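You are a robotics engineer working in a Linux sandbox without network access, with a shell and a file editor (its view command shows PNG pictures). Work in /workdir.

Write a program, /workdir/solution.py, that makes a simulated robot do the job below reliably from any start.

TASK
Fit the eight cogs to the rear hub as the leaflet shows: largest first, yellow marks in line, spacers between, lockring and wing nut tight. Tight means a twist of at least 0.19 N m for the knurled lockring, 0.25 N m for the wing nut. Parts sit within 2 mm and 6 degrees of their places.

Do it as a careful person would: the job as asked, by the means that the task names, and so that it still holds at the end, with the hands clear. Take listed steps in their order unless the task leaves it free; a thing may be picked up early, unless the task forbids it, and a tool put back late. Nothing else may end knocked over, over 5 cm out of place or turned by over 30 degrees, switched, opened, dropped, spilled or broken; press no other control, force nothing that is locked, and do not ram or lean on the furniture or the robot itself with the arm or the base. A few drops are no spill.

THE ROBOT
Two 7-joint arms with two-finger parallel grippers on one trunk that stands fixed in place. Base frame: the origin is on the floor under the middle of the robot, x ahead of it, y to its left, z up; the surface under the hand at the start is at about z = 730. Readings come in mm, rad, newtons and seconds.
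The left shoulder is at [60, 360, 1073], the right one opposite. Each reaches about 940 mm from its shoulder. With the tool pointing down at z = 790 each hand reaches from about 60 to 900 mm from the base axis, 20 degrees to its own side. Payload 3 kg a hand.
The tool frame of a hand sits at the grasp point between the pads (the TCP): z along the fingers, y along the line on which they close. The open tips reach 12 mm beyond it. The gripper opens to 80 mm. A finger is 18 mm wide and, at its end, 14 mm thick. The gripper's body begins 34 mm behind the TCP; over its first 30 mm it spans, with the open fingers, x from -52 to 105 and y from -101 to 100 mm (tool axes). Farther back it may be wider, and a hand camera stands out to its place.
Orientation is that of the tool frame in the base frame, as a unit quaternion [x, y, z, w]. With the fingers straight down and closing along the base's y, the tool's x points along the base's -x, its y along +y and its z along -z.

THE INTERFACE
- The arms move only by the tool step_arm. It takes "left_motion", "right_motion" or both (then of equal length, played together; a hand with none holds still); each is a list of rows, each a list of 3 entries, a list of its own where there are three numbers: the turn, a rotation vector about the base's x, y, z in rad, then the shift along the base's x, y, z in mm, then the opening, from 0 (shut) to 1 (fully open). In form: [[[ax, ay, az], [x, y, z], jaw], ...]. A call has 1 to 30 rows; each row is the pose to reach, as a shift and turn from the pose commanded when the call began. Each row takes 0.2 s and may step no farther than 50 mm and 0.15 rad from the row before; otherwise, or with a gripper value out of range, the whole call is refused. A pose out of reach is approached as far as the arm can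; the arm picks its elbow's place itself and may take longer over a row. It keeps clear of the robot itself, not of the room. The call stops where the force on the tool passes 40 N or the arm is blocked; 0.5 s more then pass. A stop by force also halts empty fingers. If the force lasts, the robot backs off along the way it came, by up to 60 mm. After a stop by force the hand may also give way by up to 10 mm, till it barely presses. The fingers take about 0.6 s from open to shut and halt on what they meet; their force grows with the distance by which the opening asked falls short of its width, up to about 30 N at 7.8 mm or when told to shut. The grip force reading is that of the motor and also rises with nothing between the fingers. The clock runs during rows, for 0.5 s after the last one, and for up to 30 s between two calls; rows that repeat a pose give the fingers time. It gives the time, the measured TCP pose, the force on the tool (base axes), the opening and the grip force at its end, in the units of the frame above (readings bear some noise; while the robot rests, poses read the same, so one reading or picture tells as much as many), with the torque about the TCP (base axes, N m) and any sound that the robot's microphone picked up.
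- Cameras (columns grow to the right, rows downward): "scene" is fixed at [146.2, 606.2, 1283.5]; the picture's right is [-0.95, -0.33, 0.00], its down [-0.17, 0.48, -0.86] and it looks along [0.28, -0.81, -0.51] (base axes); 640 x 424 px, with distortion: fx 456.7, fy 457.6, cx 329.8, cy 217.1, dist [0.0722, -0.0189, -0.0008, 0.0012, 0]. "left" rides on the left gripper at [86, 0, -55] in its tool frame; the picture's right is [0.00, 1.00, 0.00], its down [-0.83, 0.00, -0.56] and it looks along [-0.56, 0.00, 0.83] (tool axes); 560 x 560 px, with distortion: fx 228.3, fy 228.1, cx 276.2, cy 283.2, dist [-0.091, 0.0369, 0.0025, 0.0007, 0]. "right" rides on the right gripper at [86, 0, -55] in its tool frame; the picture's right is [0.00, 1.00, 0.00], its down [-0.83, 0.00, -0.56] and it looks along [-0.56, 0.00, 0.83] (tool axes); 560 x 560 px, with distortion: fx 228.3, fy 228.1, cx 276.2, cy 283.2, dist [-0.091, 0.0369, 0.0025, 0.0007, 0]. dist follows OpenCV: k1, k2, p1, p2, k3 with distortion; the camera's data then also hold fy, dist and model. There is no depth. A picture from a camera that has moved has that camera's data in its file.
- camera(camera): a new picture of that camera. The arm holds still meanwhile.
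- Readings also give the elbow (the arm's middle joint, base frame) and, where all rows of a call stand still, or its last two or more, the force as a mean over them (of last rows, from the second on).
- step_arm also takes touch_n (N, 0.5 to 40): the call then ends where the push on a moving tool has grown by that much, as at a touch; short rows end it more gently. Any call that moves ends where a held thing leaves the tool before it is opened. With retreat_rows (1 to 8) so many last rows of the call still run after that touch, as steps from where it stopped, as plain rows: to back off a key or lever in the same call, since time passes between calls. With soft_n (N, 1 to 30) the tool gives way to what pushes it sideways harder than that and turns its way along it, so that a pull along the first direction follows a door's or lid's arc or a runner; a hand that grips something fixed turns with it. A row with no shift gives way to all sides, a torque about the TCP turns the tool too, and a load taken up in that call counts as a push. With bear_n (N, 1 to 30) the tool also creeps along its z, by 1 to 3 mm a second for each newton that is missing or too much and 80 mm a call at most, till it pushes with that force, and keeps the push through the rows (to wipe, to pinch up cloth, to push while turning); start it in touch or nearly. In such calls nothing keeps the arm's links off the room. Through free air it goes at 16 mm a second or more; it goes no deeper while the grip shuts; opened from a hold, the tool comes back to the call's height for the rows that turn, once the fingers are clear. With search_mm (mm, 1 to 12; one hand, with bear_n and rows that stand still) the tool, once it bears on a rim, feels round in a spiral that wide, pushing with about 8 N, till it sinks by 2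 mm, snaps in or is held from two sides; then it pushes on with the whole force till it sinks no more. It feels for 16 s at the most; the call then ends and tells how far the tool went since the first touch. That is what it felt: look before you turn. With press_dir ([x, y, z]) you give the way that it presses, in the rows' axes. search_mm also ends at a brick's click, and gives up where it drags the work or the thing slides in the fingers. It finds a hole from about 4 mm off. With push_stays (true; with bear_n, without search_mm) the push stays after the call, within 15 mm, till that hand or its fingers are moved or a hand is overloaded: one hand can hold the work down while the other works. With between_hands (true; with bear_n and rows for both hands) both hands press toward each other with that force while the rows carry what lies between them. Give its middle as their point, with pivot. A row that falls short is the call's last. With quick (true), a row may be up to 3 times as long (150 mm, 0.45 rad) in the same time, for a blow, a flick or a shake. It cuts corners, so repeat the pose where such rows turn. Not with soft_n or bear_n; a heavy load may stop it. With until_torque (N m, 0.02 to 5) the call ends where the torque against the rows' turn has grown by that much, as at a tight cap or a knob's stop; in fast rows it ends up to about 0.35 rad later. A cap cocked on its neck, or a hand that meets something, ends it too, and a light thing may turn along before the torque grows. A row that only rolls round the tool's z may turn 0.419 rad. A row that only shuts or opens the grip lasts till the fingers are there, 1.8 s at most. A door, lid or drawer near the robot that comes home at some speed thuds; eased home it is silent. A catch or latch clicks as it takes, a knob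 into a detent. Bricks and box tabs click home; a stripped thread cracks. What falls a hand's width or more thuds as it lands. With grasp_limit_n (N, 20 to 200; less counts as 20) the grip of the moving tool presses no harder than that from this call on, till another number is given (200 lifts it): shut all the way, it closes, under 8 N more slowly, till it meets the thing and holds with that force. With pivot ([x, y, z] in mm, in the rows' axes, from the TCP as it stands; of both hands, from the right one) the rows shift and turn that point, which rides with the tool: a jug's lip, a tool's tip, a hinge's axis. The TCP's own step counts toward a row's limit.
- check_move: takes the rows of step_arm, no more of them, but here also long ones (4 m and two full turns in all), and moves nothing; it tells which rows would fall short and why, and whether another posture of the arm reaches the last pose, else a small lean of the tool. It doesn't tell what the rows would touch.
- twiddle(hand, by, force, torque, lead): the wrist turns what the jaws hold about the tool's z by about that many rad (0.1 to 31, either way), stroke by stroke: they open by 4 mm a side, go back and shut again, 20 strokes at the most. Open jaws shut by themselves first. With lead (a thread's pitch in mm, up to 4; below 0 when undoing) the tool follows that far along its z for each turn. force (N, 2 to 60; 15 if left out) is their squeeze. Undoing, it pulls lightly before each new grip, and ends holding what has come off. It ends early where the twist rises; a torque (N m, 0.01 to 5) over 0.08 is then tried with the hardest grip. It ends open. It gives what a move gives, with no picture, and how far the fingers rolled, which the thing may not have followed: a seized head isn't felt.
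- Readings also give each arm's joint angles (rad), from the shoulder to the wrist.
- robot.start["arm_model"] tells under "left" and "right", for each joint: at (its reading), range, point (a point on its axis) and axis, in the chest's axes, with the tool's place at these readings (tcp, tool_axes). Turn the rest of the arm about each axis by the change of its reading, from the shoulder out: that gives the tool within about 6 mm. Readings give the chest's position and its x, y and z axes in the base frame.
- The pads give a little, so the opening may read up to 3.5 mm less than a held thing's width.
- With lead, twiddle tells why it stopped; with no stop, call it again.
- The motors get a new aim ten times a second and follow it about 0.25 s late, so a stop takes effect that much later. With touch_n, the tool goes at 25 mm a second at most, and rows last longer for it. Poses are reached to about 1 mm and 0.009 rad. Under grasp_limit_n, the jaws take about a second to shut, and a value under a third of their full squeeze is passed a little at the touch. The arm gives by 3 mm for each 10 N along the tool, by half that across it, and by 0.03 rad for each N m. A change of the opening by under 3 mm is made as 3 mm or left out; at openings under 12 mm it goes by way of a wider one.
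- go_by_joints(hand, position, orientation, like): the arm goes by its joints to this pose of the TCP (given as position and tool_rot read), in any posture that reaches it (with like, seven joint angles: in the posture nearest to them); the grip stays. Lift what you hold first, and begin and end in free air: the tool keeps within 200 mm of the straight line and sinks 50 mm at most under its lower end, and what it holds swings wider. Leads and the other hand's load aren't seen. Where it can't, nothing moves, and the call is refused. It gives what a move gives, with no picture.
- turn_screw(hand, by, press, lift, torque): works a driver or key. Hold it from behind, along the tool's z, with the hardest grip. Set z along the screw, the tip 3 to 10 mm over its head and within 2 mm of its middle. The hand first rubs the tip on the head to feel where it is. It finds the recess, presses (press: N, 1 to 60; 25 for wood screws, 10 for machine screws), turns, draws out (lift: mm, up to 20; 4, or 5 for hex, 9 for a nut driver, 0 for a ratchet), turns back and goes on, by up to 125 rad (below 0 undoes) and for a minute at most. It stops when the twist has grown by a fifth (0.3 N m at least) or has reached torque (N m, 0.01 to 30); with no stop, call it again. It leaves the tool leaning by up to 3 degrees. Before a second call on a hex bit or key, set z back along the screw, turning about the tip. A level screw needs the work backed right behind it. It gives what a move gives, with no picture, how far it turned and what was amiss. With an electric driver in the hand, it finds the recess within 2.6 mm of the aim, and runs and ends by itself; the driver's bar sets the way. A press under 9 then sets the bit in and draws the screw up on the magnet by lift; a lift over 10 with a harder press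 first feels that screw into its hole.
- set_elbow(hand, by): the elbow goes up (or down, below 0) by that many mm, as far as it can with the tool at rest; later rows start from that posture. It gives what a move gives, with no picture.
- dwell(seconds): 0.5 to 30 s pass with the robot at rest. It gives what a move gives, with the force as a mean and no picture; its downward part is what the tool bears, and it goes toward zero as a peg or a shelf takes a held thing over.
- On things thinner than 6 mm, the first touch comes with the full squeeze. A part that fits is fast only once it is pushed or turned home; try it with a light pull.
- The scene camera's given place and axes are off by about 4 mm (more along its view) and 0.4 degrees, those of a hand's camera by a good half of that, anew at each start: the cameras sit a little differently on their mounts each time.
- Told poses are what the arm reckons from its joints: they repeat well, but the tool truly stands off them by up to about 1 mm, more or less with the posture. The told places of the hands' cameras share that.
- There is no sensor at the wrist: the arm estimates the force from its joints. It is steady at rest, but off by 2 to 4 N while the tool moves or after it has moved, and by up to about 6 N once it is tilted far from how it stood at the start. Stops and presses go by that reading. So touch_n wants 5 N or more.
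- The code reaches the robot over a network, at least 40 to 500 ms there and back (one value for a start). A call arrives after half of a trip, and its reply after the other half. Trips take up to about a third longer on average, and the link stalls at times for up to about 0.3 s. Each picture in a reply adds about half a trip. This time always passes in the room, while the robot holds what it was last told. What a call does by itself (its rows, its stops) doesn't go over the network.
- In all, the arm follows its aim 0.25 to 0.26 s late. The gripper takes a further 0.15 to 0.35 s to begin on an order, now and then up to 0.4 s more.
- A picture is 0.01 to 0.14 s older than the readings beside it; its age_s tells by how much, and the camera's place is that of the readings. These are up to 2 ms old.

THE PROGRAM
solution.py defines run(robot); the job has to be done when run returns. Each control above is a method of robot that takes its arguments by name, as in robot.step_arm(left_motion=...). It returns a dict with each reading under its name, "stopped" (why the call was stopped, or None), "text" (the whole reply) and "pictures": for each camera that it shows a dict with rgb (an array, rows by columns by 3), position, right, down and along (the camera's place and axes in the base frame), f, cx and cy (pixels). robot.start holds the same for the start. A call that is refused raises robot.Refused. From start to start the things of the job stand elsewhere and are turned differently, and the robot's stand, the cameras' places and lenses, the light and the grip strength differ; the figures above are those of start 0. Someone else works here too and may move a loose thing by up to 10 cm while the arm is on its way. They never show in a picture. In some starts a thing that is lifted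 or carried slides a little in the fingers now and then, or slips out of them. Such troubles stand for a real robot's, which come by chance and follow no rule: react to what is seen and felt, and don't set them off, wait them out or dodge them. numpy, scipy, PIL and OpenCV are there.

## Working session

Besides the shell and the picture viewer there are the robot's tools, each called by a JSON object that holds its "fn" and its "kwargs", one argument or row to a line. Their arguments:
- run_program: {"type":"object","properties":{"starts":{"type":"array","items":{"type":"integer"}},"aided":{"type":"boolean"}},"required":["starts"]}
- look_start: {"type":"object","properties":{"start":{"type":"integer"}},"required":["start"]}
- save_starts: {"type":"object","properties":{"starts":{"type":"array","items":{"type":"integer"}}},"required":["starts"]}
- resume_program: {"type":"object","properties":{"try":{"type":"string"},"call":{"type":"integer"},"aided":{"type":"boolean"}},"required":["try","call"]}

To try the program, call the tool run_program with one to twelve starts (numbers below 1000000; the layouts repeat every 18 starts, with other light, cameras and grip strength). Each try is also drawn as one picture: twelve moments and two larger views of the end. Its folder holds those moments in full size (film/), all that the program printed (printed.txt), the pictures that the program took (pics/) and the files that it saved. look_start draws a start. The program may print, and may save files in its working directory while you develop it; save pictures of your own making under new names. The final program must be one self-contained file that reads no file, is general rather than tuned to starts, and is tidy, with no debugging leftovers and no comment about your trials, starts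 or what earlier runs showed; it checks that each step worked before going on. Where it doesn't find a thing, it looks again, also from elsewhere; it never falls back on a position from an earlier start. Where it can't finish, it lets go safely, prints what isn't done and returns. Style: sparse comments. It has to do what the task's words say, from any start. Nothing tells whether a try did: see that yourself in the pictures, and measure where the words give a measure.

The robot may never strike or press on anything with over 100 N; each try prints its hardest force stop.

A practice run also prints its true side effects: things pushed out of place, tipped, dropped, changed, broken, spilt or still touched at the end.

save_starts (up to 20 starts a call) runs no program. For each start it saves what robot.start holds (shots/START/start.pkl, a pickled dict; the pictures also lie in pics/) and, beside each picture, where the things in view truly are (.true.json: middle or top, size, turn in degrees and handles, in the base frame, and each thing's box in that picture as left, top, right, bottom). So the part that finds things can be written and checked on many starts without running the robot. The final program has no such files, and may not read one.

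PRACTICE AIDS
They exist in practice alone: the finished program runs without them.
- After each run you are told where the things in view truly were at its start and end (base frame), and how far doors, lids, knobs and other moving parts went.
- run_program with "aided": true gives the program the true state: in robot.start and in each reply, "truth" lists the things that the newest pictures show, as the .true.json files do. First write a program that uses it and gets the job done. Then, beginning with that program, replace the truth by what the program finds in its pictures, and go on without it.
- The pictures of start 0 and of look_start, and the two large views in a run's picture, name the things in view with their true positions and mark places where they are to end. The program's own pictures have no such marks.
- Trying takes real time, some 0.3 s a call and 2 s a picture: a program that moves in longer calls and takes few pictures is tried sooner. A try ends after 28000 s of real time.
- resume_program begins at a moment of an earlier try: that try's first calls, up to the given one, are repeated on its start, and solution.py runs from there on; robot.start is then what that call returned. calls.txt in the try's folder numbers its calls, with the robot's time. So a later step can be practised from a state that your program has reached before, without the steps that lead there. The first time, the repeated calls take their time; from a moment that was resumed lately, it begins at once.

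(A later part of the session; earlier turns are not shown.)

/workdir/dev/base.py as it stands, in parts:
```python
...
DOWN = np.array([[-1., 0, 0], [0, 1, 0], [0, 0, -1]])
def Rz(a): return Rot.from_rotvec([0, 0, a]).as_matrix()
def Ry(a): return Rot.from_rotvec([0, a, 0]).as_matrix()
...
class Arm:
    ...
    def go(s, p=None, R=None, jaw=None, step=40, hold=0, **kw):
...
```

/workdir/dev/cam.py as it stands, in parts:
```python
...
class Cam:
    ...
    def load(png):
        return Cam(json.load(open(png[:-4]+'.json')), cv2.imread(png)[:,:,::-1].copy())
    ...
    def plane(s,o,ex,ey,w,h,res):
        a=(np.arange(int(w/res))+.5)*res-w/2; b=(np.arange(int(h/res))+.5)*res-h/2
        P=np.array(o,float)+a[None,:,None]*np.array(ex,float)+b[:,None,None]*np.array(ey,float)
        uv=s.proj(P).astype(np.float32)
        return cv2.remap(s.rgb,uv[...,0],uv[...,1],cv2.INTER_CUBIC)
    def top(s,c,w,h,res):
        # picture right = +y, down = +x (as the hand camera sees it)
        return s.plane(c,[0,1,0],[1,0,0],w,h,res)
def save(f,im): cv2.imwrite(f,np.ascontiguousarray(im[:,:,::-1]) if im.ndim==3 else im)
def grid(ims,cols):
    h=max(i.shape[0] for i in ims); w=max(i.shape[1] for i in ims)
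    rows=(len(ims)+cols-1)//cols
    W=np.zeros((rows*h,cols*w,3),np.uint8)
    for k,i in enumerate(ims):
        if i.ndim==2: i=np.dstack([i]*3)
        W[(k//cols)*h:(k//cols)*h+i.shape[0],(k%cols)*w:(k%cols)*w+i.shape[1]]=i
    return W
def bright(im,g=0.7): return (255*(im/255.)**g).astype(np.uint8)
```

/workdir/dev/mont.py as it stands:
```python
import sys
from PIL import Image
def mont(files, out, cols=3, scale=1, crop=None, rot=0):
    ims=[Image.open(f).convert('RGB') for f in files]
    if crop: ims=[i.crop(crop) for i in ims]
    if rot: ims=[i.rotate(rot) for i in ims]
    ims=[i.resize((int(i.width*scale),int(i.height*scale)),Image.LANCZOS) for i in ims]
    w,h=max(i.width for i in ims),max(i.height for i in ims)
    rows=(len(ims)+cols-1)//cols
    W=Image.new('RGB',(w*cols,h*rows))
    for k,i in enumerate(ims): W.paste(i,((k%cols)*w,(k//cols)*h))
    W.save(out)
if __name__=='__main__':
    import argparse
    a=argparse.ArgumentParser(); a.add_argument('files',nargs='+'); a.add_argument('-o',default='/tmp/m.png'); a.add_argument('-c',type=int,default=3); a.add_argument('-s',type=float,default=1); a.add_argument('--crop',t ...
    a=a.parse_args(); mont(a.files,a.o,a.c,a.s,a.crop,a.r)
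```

View /tmp/m.png

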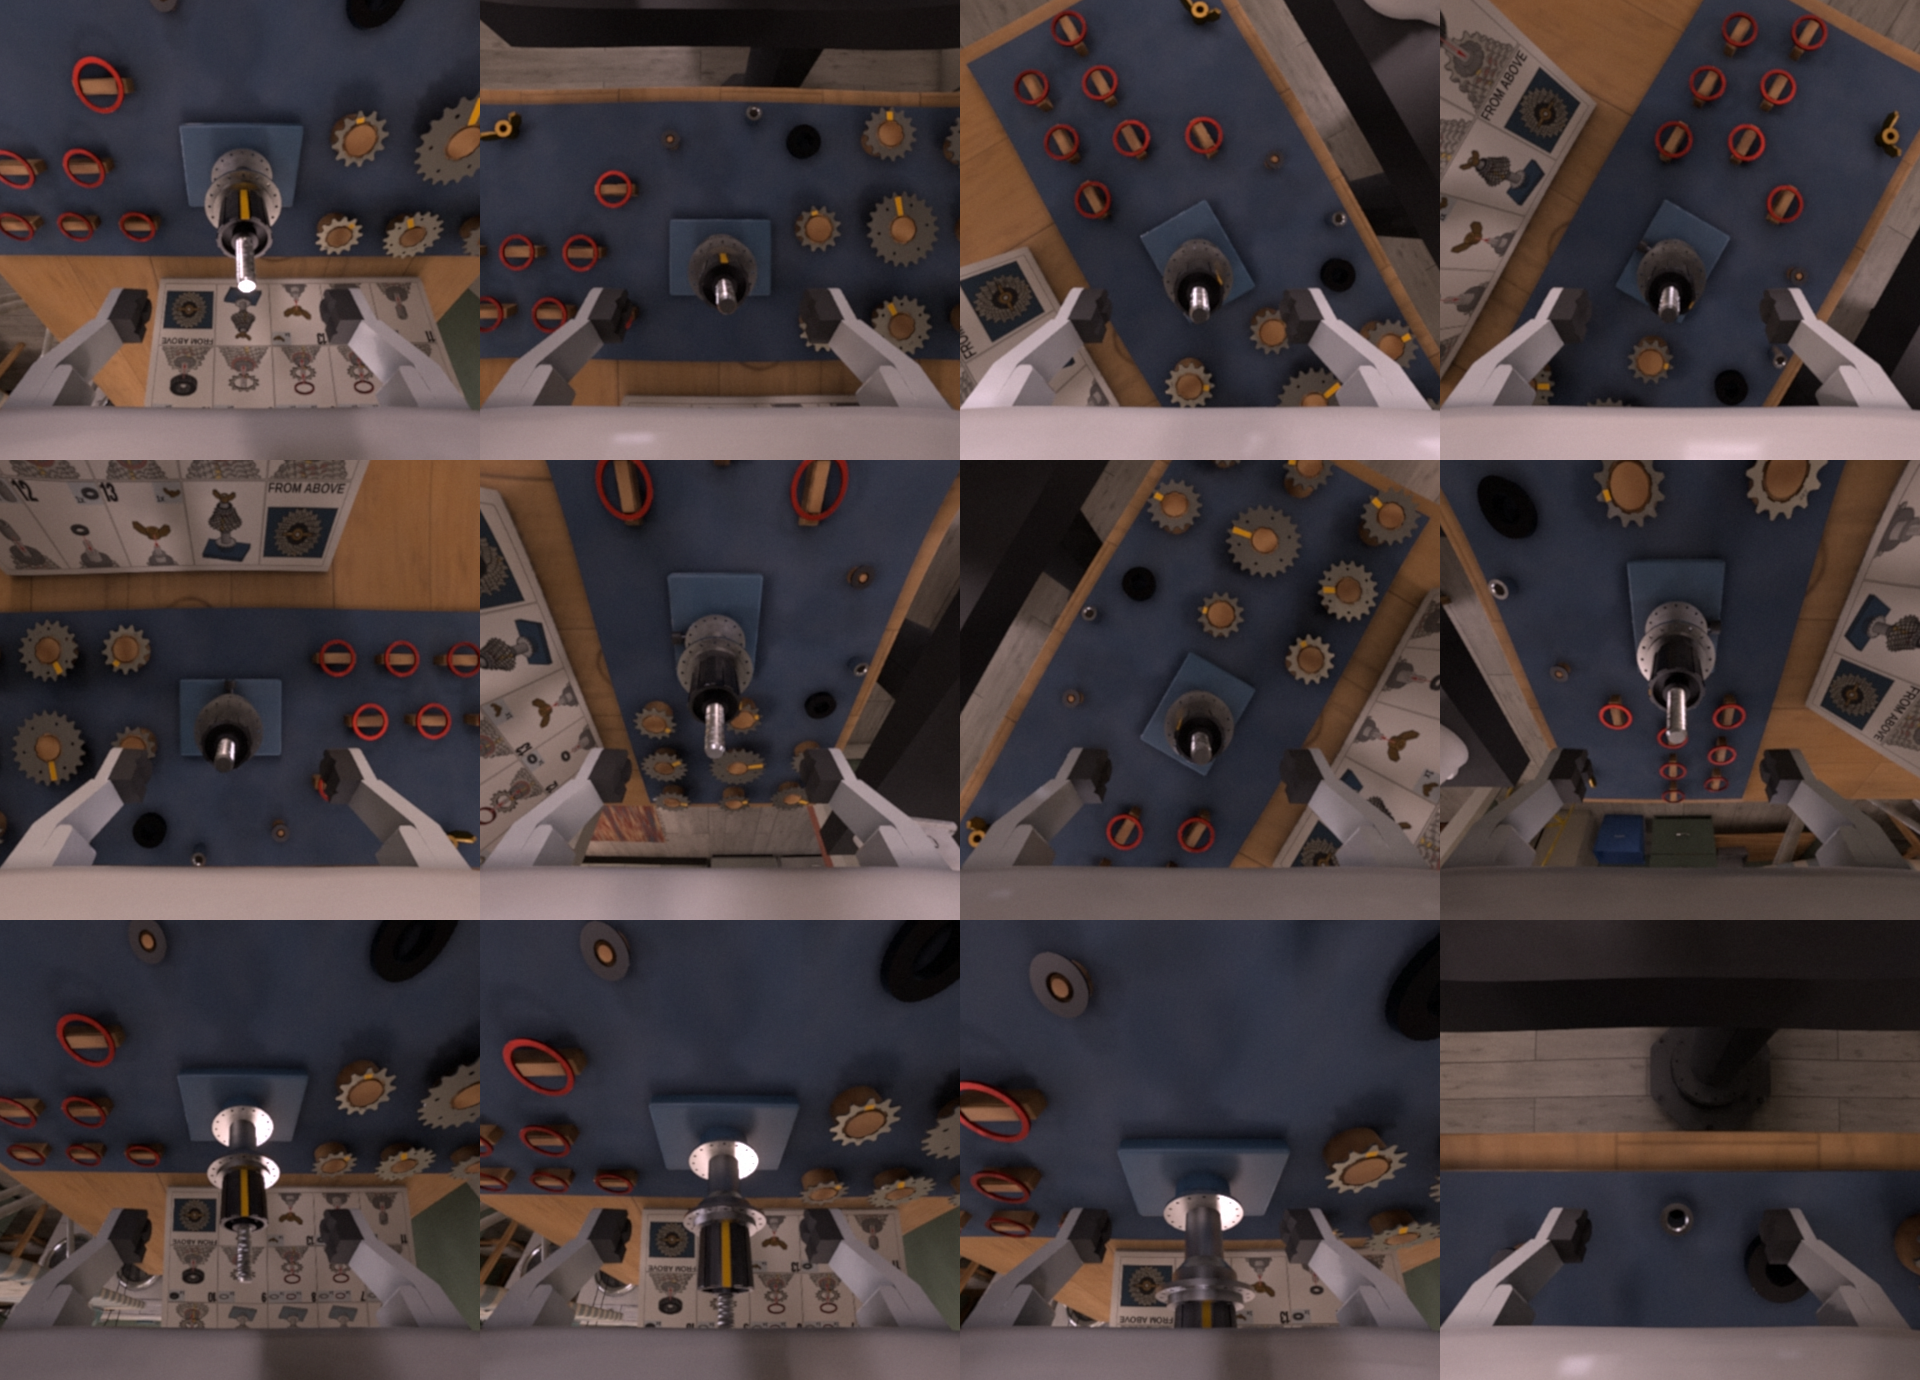

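```bash
cd /workdir; cat > /tmp/a.py <<'EOF'
import sys,glob; sys.path.insert(0,'/workdir/dev')
from cam import *
fs=sorted(glob.glob('runs/004_start0/pics/*right.png'))[1:]
cs=[Cam.load(f) for f in fs]
ims=[]
for k in [0,5,7,8,9,10]:
    c=cs[k]
    d=np.array([480,-170,0])-c.p; d[2]=0; d/=np.linalg.norm(d)
    ex=np.cross(d,[0,0,1])
    im=bright(c.plane([480,-170,850],ex,[0,0,-1],64,160,0.2),0.55).copy()
    for z in range(780,930,10):
        y=int((930-z)/0.2); cv2.line(im,(0,y),(30,y),(0,255,0),1); cv2.putText(im,str(z),(0,y-2),0,0.4,(0,255,0),1)
    cv2.line(im,(160,0),(160,30),(0,255,0),1)
    ims.append(im)
save('/tmp/m.png',grid(ims,6))
EOF
python3 /tmp/a.py;  python3 dev/mont.py $(ls runs/004_start0/pics/*right.png | sed -n 13,22p) $(ls runs/004_start0/pics/*left.png | sed -n 2,20p) runs/004_start0/pics/*scene.png -s 0.8 -c 5 --crop 40 60 520 520 -o /tmp/m2.png
```

```text
(no output)
```

View /tmp/m.png

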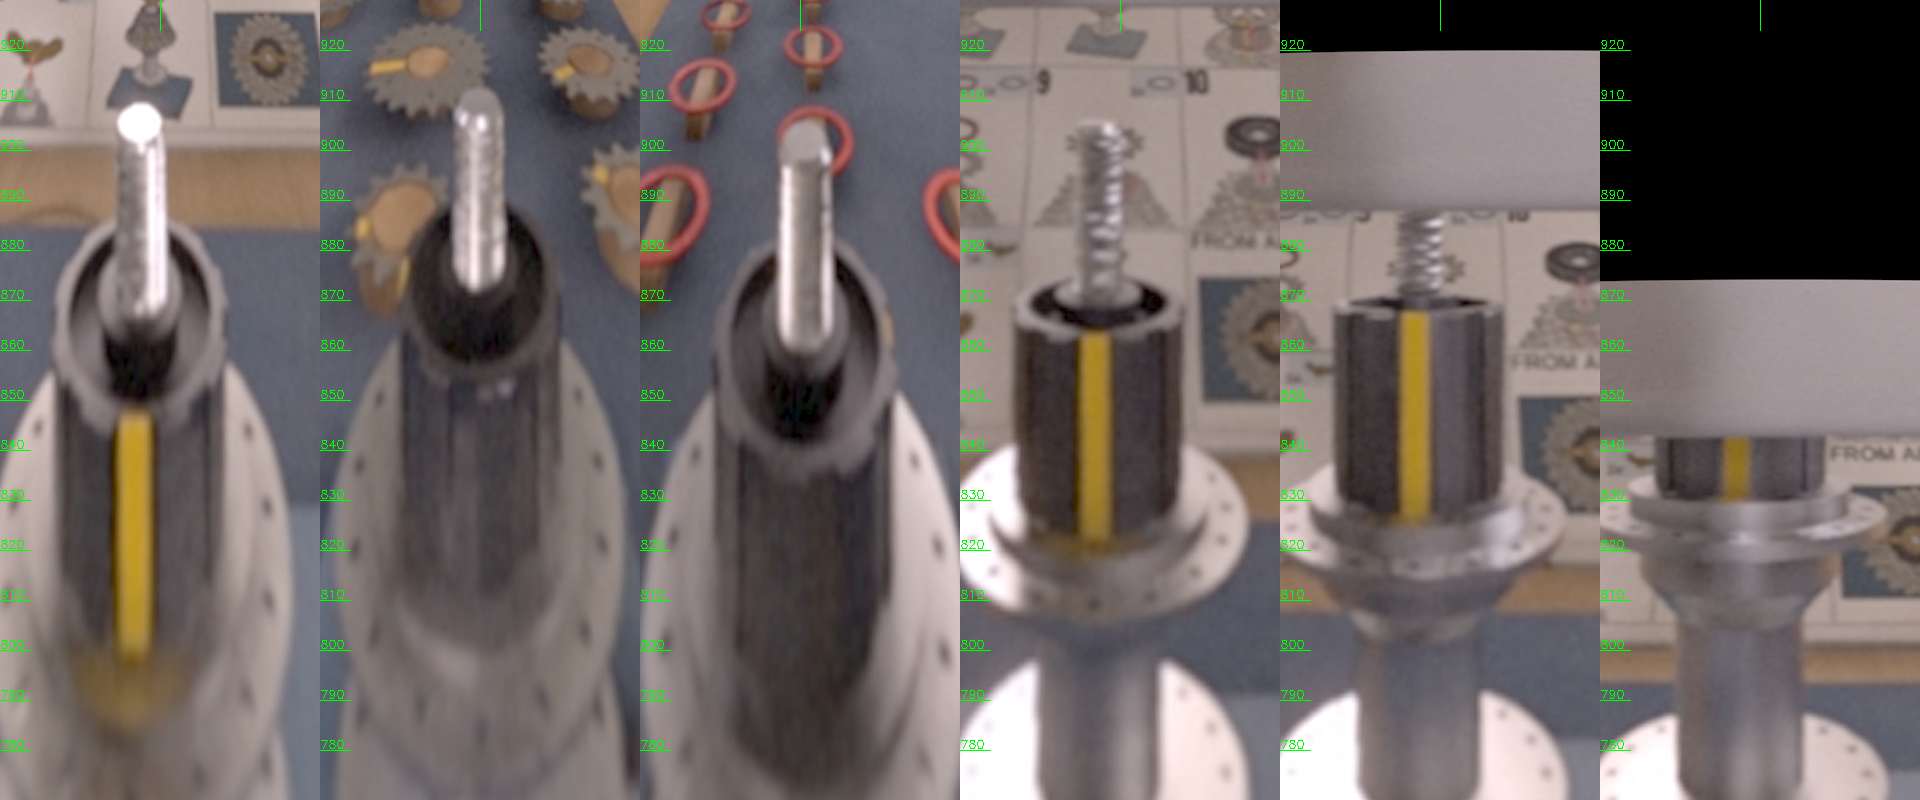

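View /tmp/m2.png

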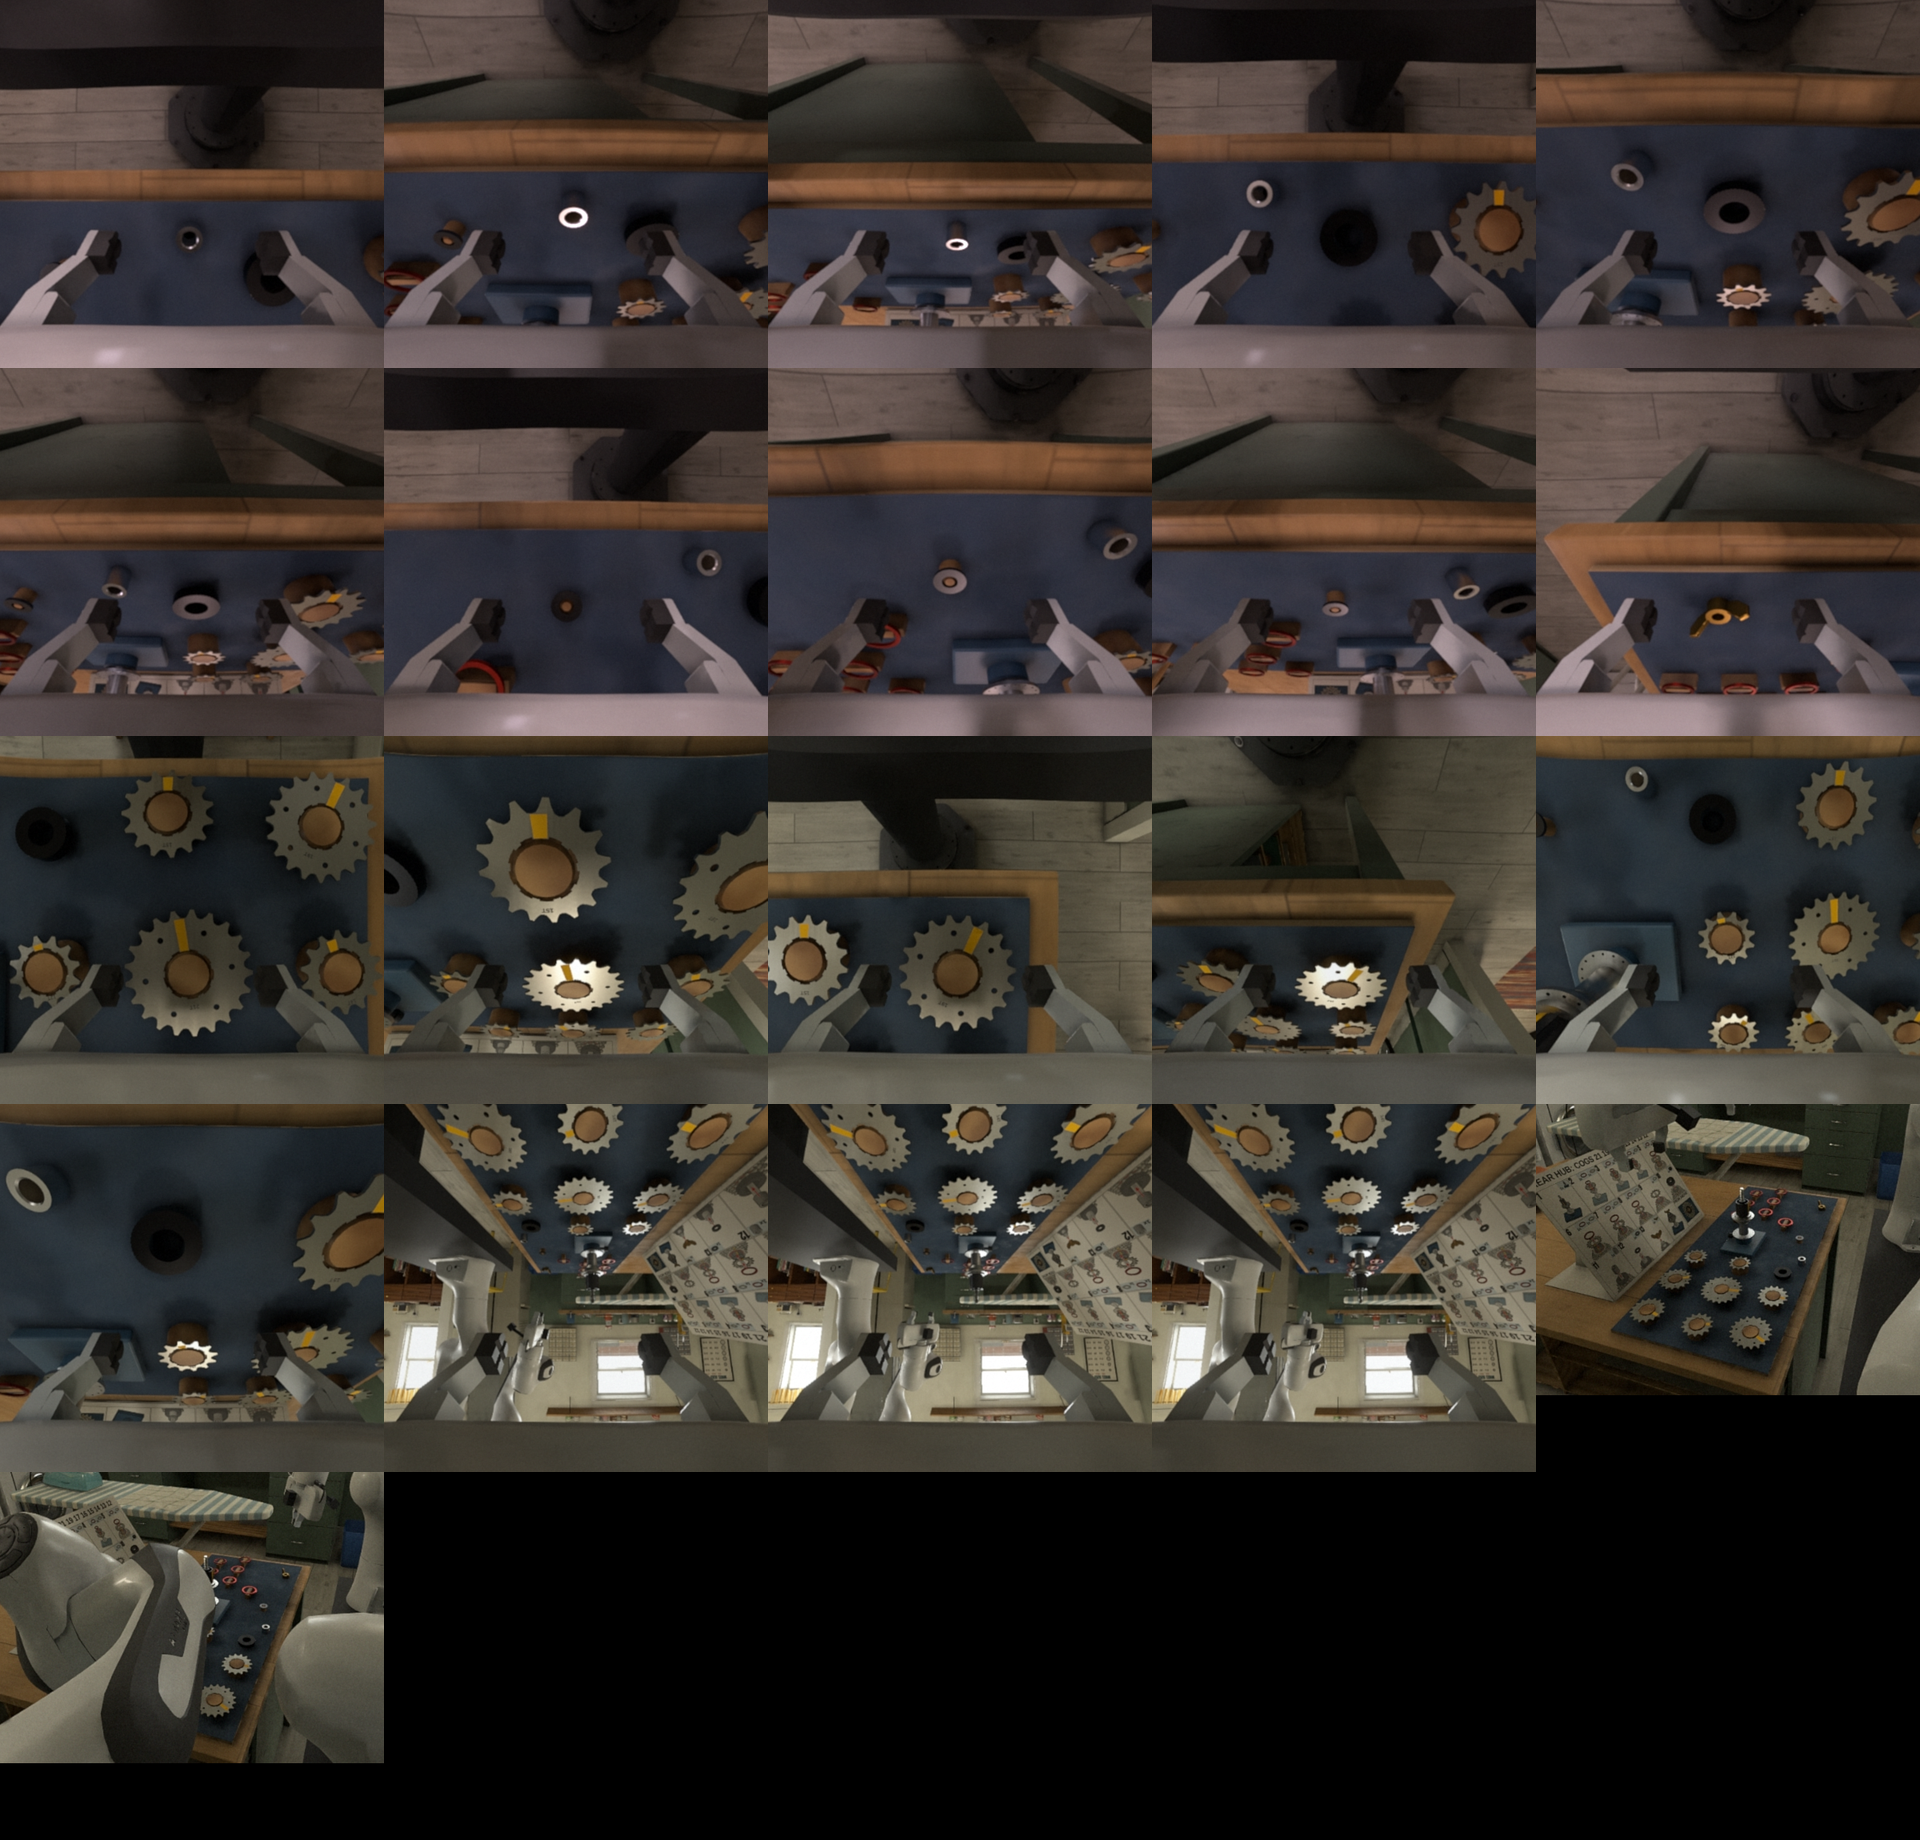

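```bash
cd /workdir; cat > /tmp/a.py <<'EOF'
import sys,glob; sys.path.insert(0,'/workdir/dev')
from cam import *
fs=sorted(glob.glob('runs/004_start0/pics/*left.png'))[1:]
cs=[Cam.load(f) for f in fs]
ims=[]
for k,p in [(0,(445,50)),(1,(332,35)),(2,(340,145))]:
    im=bright(cs[k].top([*p,763],100,100,0.16),0.55).copy()
    for r in (15,17.5,40): cv2.circle(im,(312,312),int(r/0.16),(0,255,0),1) if 0 else None
    ims.append(im)
fs=sorted(glob.glob('runs/002_start0/pics/*right.png'))[1:]
c=Cam.load(fs[-1])
for p in [(445,50),(445,-53),(445,160)]:
    ims.append(bright(c.top([*p,763],100,100,0.16),0.55))
save('/tmp/m.png',grid(ims,3))
EOF
python3 /tmp/a.py
```

```text
(no output)
```

View /tmp/m.png

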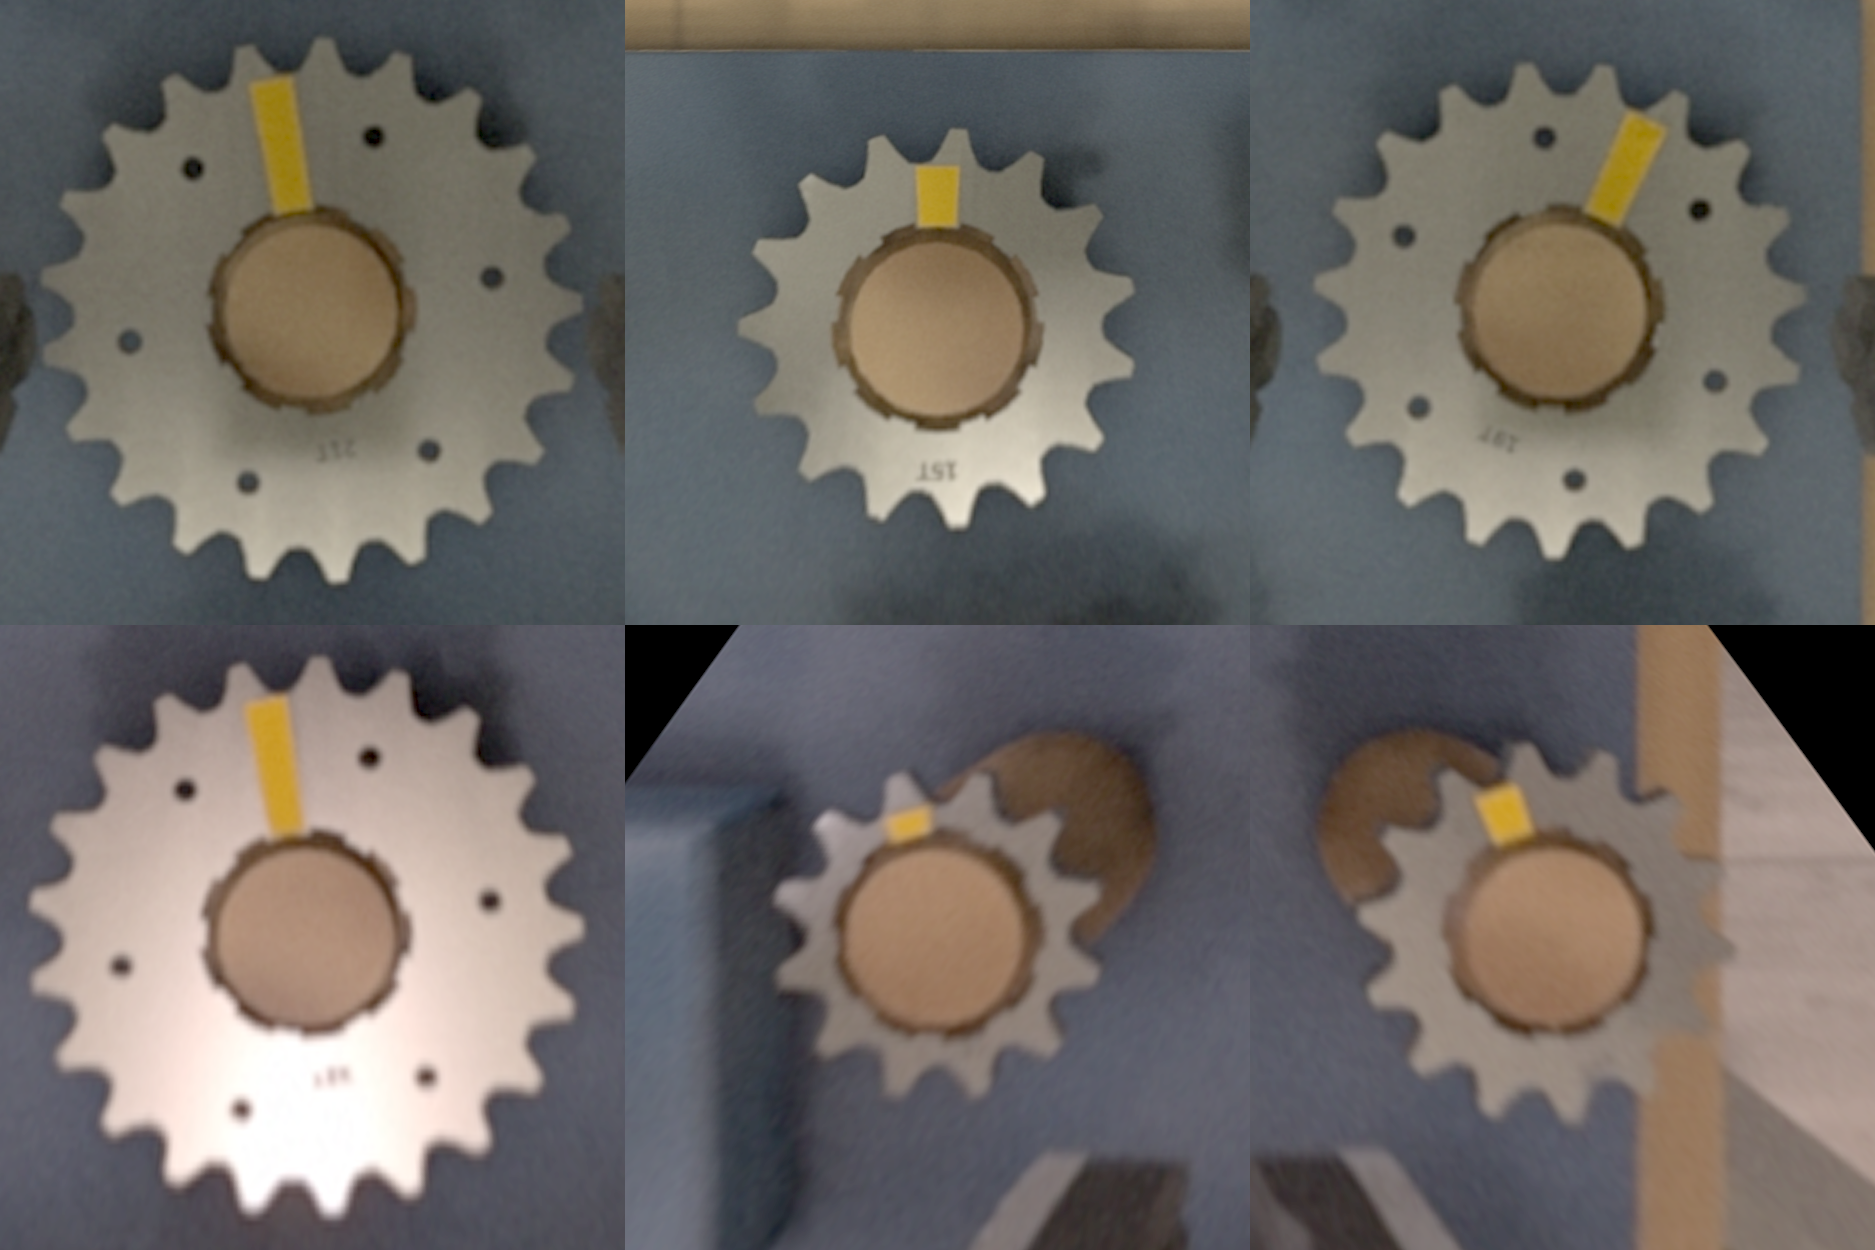

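```bash
cd /workdir; cat >> dev/base.py <<'EOF'
    def pose(s):
        return np.array(s.last[s.side + '_position'], float), Rot.from_quat(s.last[s.side + '_tool_rot']).as_matrix()
    def rd(s, k): return s.last[s.side + '_' + k]
    def exact(s, p, R, n=2, verbose=False, **kw):
        p = np.array(p, float)
        o = s.go(p, R, hold=1, **kw)
        for i in range(n):
            q, Q = s.pose()
            w = Rot.from_matrix(R @ Q.T).as_rotvec()
            if verbose: print('   err', np.round(p - q, 2), np.round(w, 4))
            if np.linalg.norm(p - q) < 0.15 and np.linalg.norm(w) < 0.002: break
            o = s.go(s.p + p - q, Rot.from_rotvec(w).as_matrix() @ s.R, hold=1, **kw)
        return o
    def grip(s, jaw, **kw):
        return s.go(jaw=jaw, hold=3, **kw)

def ori(yaw, tilt):
    return Rz(np.radians(yaw)) @ Ry(np.radians(tilt)) @ DOWN
EOF
cat dev/base.py > solution.py; cat >> solution.py <<'EOF'

def run(robot):
    L, R = Arm(robot, 'left'), Arm(robot, 'right')
    def show(tag, A):
        print(tag, 'w', A.rd('width'), 'f', A.rd('finger_force'), 'F', A.rd('ft_force'), 'p', A.rd('position'))
    R.go([450, -400, 1080], DOWN)
    L.go([445, 160, 850], ori(20, 0))
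    L.exact([445, 160, 800], ori(20, 0), n=5, verbose=True)
    L.exact([447, 160, 800], ori(20, 0), n=5, verbose=True)
    L.exact([447, 160.4, 800], ori(20, 0), n=5, verbose=True)
    # fourteen: yaw -70, tooth along the closing line at hand yaw 20
    for yaw in (20, 20 + 180 / 14):
        for dz in (10, 8, 5.5, 3.4, 1, -2):
            L.exact([445, 160, 762 + dz], ori(yaw, 0))
            L.grip(0); show(('14T', yaw, dz), L)
            if dz == 8: robot.camera(camera='left')
            L.grip(0.9)
    L.go([445, 160, 850], ori(20, 0))
    L.go([445, 300, 1000], ori(0, 0))
    R.go([550, -370, 850], ori(90, 0), jaw=0.7)
    for dz in (10, 8, 5.5, 3.4, 1):
        R.exact([550, -370, 756.5 + dz], ori(90, 0))
        R.grip(0); show(('spacer', dz), R)
        if dz == 8: robot.camera(camera='right')
        R.grip(0.7)
    R.go([550, -370, 850], ori(90, 0), jaw=0.7)
    R.grip(0); show('shut', R)
    robot.camera(camera='right')
    R.grip(1); show('open', R)
    print(R.last['text'])
    print([(t['name'], t['centre'], t['yaw']) for t in R.last['truth']])
EOF
```

```text
(no output)
```

{"fn": "run_program", "kwargs": {
  "starts": [0],
  "aided": true
}}

```text
start 0: the program ran to its end; ended at 160 s after 115 calls; force stops 0; side effects: none; picture: runs/005_start0/film.png
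truly, at the start (base frame, mm): twenty-one tooth cog middle [445.0, 50.0, 762.0], turned -80.0 degrees; cog spacer middle [550.0, -290.0, 756.0], turned -90.0 degrees; nineteen tooth cog middle [340.0, 145.0, 762.0], turned -115.0 degrees; cog spacer middle [550.0, -370.0, 756.0], turned -90.0 degrees; seventeen tooth cog middle [560.0, 50.0, 762.0], turned -60.0 degrees; cog spacer middle [550.0, -450.0, 756.0], turned -90.0 degrees; sixteen tooth cog middle [560.0, 155.0, 762.0], turned -105.0 degrees; cog spacer middle [475.0, -330.0, 756.0], turned -90.0 degrees; fifteen tooth cog middle [332.0, 35.0, 762.0], turned -90.0 degrees; cog spacer middle [475.0, -410.0, 756.0], turned -90.0 degrees; fourteen tooth cog middle [445.0, 160.0, 762.0], turned -70.0 degrees; cog spacer middle [475.0, -490.0, 756.0], turned -90.0 degrees; thirteen tooth cog middle [560.0, -45.0, 762.0], turned -125.0 degrees; cog spacer middle [400.0, -290.0, 756.0], turned -90.0 degrees; twelve tooth cog middle [445.0, -53.0, 762.0], turned -75.0 degrees; axle sleeve middle [309.0, -126.0, 748.0], turned 16.0 degrees
truly, at the end (base frame, mm): twenty-one tooth cog middle [445.0, 50.0, 762.0], turned -80.0 degrees; cog spacer middle [550.0, -290.0, 756.0], turned -90.0 degrees; nineteen tooth cog middle [340.0, 145.0, 762.0], turned -115.0 degrees; cog spacer middle [550.0, -370.0, 756.0], turned -90.0 degrees; seventeen tooth cog middle [560.0, 50.0, 762.0], turned -60.0 degrees; cog spacer middle [550.0, -450.0, 756.0], turned -90.0 degrees; sixteen tooth cog middle [560.0, 155.0, 762.0], turned -105.0 degrees; cog spacer middle [475.0, -330.0, 756.0], turned -90.0 degrees; fifteen tooth cog middle [332.0, 35.0, 762.0], turned -90.0 degrees; cog spacer middle [475.0, -410.0, 756.0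], turned -90.0 degrees; fourteen tooth cog middle [445.0, 159.0, 762.0], turned -71.0 degrees; cog spacer middle [475.0, -490.0, 756.0], turned -90.0 degrees; thirteen tooth cog middle [560.0, -45.0, 762.0], turned -125.0 degrees; cog spacer middle [400.0, -290.0, 756.0], turned -90.0 degrees; twelve tooth cog middle [445.0, -53.0, 762.0], turned -75.0 degrees; axle sleeve middle [309.0, -126.0, 748.0], turned 16.0 degrees
.2]
('14T', 32.85714285714286, 5.5) w 58.6 f 29.8 F [1.0, 0.7, 0.8] p [445.2, 159.8, 767.2]
('14T', 32.85714285714286, 3.4) w 58.6 f 29.8 F [0.4, -0.4, 0.9] p [445.0, 160.5, 765.0]
('14T', 32.85714285714286, 1) w 58.6 f 29.9 F [1.8, 0.6, 0.3] p [444.8, 160.1, 763.2]
('14T', 32.85714285714286, -2) w 58.6 f 30.0 F [0.2, -0.7, 0.5] p [445.1, 159.6, 760.1]
('spacer', 10) w 40.8 f 30.3 F [0.9, 1.9, 2.0] p [550.3, -369.8, 765.9]
('spacer', 8) w 41.0 f 29.6 F [1.4, 1.7, -0.4] p [549.7, -369.6, 763.7]
('spacer', 5.5) w 41.0 f 30.0 F [-0.7, 1.0, 0.7] p [550.1, -370.8, 762.1]
('spacer', 3.4) w 40.8 f 29.7 F [1.1, 1.4, -0.7] p [549.4, -370.1, 760.1]
('spacer', 1) w 40.8 f 29.6 F [1.2, 0.4, -0.4] p [550.4, -370.0, 758.1]
shut w 0.0 f 23.4 F [1.0, 2.5, 1.7] p [549.9, -370.7, 849.9]
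open w 79.9 f 0.0 F [1.0, 2.4, 1.6] p [549.9, -370.7, 849.9]
time_s: 160.2
left_position: [444.8, 299.6, 1000.3]
left_tool_rot: [0.002, 1.0, 0.0, 0.0]
left_ft_force: [0.1, 1.2, 1.5]
left_mean force: [0.2, 1.22, 1.43]
left_wrist_torque: [-0.2, -0.03, 0.28]
left_width: 71.6
left_finger_force: 0.0
left_joint angles: [0.253, -0.387, -0.099, 2.672, -0.051, 0.855, 0.19]
left_elbow: [19.9, 379.1, 1396.9]
right_position: [549.9, -370.7, 849.9]
right_tool_rot: [0.708, -0.706, -0.001, -0.002]
right_ft_force: [1.0, 2.4, 1.6]
right_mean force: [1.0, 2.45, 1.63]
right_wrist_torque: [-0.15, 0.04, 0.07]
right_width: 79.9
right_finger_force: 0.0
right_joint angles: [0.087, 0.236, -0.103, 2.435, 0.061, 0.471, -1.642]
right_elbow: [214.1, -355.2, 1361.0]
right joints allow a turn about the tool's z of: [4.363, -2.094]
chest position: [0.0, -0.0, 1073.0]
chest axes: [[1.0, 0.0, 0.0], [0.0, 1.0, 0.0], [0.0, 0.0, 1.0]]
[('twenty-one tooth cog', [445.0, 50.0, 762.0], -80.0), ('cog spacer', [550.0, -290.0, 756.0], -90.0), ('nineteen tooth cog', [340.0, 145.0, 762.0], -115.0), ('cog spacer', [550.0, -370.0, 756.0], -90.0), ('seventeen tooth cog', [560.0, 50.0, 762.0], -60.0), ('cog spacer', [550.0, -450.0, 756.0], -90.0), ('sixteen tooth cog', [560.0, 155.0, 762.0], -105.0), ('cog spacer', [475.0, -330.0, 756.0], -90.0), ('fifteen tooth cog', [332.0, 35.0, 762.0], -90.0), ('cog spacer', [475.0, -410.0, 756.0], -90.0), ('fourteen tooth cog', [445.0, 159.0, 762.0], -71.0), ('cog spacer', [475.0, -490.0, 756.0], -90.0), ('thirteen tooth cog', [560.0, -45.0, 762.0], -125.0), ('cog spacer', [400.0, -290.0, 756.0], -90.0), ('twelve tooth cog', [445.0, -53.0, 762.0], -75.0), ('axle sleeve', [309.0, -126.0, 748.0], 16.0)]
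```

```bash
cd /workdir; head -30 runs/005_start0/printed.txt; python3 dev/mont.py $(ls runs/005_start0/pics/*left.png | sed -n 2,9p) $(ls runs/005_start0/pics/*right.png | sed -n 2,9p) -s 2 -c 2 --crop 130 270 430 450
```

```text
   err [ 0.   0.5 -0.2] [-0.002  -0.0003 -0.0006]
   err [ 0.   0.4 -0.2] [ 0.      0.     -0.0006]
   err [-0.5 -1.  -0.3] [-0.002  -0.0003 -0.0006]
   err [-0.1  0.5  0.9] [-0.002  -0.0003 -0.0006]
   err [ 0.5 -0.9 -0.4] [ 0.0075  0.0034 -0.0006]
   err [-0.1  0.7 -0.1] [ 0.      0.     -0.0006]
   err [ 0.2 -0.2 -0.3] [ 0.      0.     -0.0006]
   err [ 0.3 -0.2 -0.2] [ 0.      0.     -0.0006]
   err [-0.3 -0.2  0.2] [ 0.      0.     -0.0006]
   err [-0.3 -0.3  0.3] [ 0.      0.     -0.0006]
   err [-0.1  0.5  0.5] [ 0.      0.     -0.0006]
   err [ 0.2 -0.1 -0.7] [ 0.      0.     -0.0006]
   err [ 0.  -0.3 -0.1] [ 0.      0.     -0.0006]
   err [ 0.  -0.3 -0.1] [ 0.      0.     -0.0006]
   err [-0.5  0.7 -0.1] [-0.002  -0.0003 -0.0006]
('14T', 20, 10) w 58.3 f 30.6 F [1.1, -1.5, 0.1] p [445.0, 159.8, 772.7]
('14T', 20, 8) w 58.3 f 29.9 F [1.1, -1.8, 1.4] p [445.0, 159.8, 770.2]
('14T', 20, 5.5) w 58.3 f 29.7 F [0.8, -1.5, 1.1] p [445.5, 160.3, 767.5]
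('14T', 20, 3.4) w 58.3 f 29.5 F [1.1, -0.1, 1.3] p [444.9, 159.4, 765.5]
('14T', 20, 1) w 58.6 f 30.4 F [0.7, -1.1, 1.3] p [445.5, 160.6, 762.6]
('14T', 20, -2) w 58.3 f 29.5 F [2.0, -0.6, 1.1] p [444.6, 159.1, 760.0]
('14T', 32.85714285714286, 10) w 58.6 f 30.1 F [0.3, -0.1, 2.0] p [444.6, 160.5, 771.9]
('14T', 32.85714285714286, 8) w 58.6 f 29.8 F [0.9, 0.4, 2.1] p [444.9, 160.7, 770.2]
('14T', 32.85714285714286, 5.5) w 58.6 f 29.8 F [1.0, 0.7, 0.8] p [445.2, 159.8, 767.2]
('14T', 32.85714285714286, 3.4) w 58.6 f 29.8 F [0.4, -0.4, 0.9] p [445.0, 160.5, 765.0]
('14T', 32.85714285714286, 1) w 58.6 f 29.9 F [1.8, 0.6, 0.3] p [444.8, 160.1, 763.2]
('14T', 32.85714285714286, -2) w 58.6 f 30.0 F [0.2, -0.7, 0.5] p [445.1, 159.6, 760.1]
('spacer', 10) w 40.8 f 30.3 F [0.9, 1.9, 2.0] p [550.3, -369.8, 765.9]
('spacer', 8) w 41.0 f 29.6 F [1.4, 1.7, -0.4] p [549.7, -369.6, 763.7]
('spacer', 5.5) w 41.0 f 30.0 F [-0.7, 1.0, 0.7] p [550.1, -370.8, 762.1]
```

View /tmp/m.png

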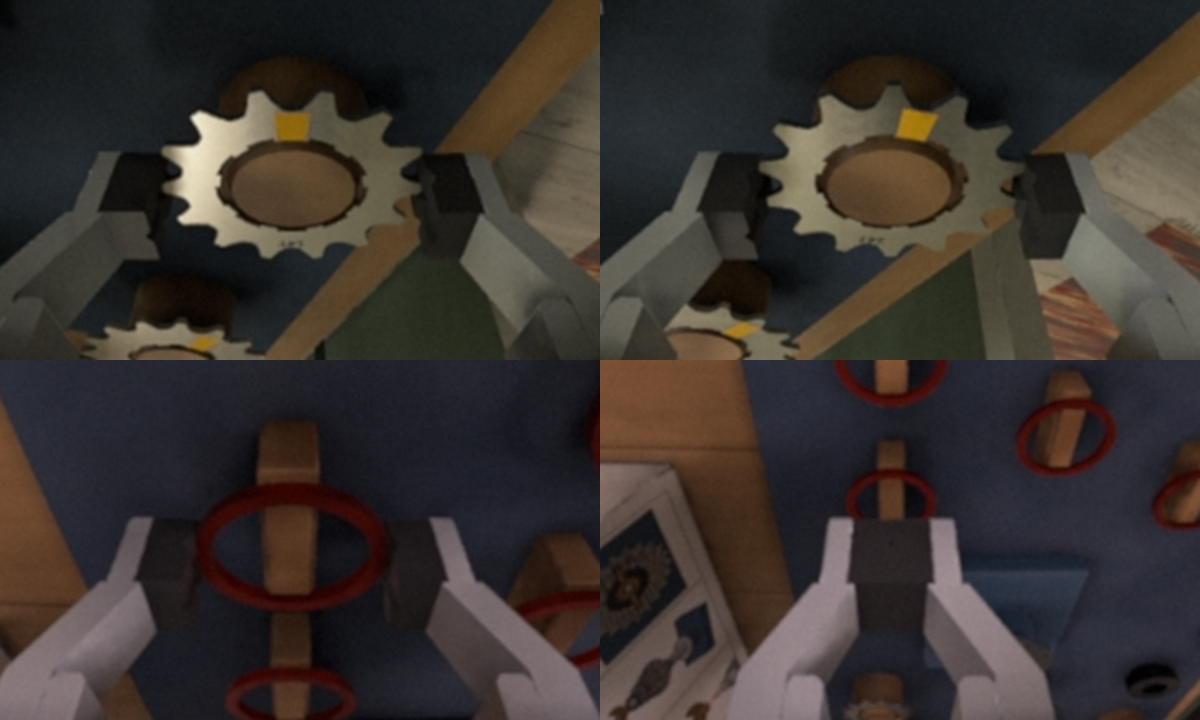

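```bash
cd /workdir; cat dev/base.py > solution.py; cat >> solution.py <<'EOF'

def run(robot):
    L, R = Arm(robot, 'left'), Arm(robot, 'right')
    def show(tag, A):
        print(tag, 'w', A.rd('width'), 'f', A.rd('finger_force'), 'F', A.rd('ft_force'), 'p', A.rd('position'))
    def tr(n):
        print('   ', [(t['centre'], t['yaw'], t['tilt']) for t in L.last['truth'] if t['name'].startswith(n)])
    def err(tag):
        q, Q = L.pose()
        print(tag, np.round(q - L.p, 1), np.round(Rot.from_matrix(Q @ L.R.T).as_rotvec(), 3), L.rd('ft_force'), L.rd('joint angles'))
    R.go([450, -400, 1080], DOWN)
    L.go([445, 50, 850], ori(0, 34)); err('arrive')
    for i in range(4):
        L.go(hold=2); err('hold')
    L.last = robot.dwell(seconds=3); err('dwell')
    for i in range(8):
        L.go(L.p + [0.1, 0, 0]); err('+0.1x')
    for i in range(8):
        L.go(L.p + [0, 0, -2]); err('-2z')
    for i in range(4):
        L.go(L.p + [0, 0, 16], step=2); err('up 16')
        L.go(L.p + [0, 0, -16], step=2); err('down 16')
    for i in range(3):
        L.go(L.p + [0, 0, 16], step=16); err('up 16 fast')
        L.go(L.p + [0, 0, -16], step=16, hold=5); err('down 16 fast + hold')
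    for name, c, off, tilt in [('twenty', (445, 50), 20, 34), ('nineteen', (340, 145), 10, 34)]:
        Q = ori(0, tilt)
        # the point of the pads' end face that meets the cog
        k = Q @ [2, 0, 11.4]
        p = np.array([c[0] + off, c[1], 762]) - k
        L.go(p + [0, 0, 50], Q, jaw=1)
        L.go(p, Q, step=5, touch_n=8); show('down', L)
        robot.camera(camera='left'); tr(name)
        L.grip(0); show('grip', L)
        robot.camera(camera='left'); tr(name)
        L.go(p + [0, 0, 40], step=5); show('lift', L)
        robot.camera(camera='left'); tr(name)
        L.last = robot.dwell(seconds=20); show('wait', L)
        robot.camera(camera='left'); tr(name)
        L.go(p, step=5, touch_n=8); show('back', L)
        L.grip(1)
        L.go(p + [0, 0, 50], Q, jaw=1)
EOF
```

```text
(no output)
```

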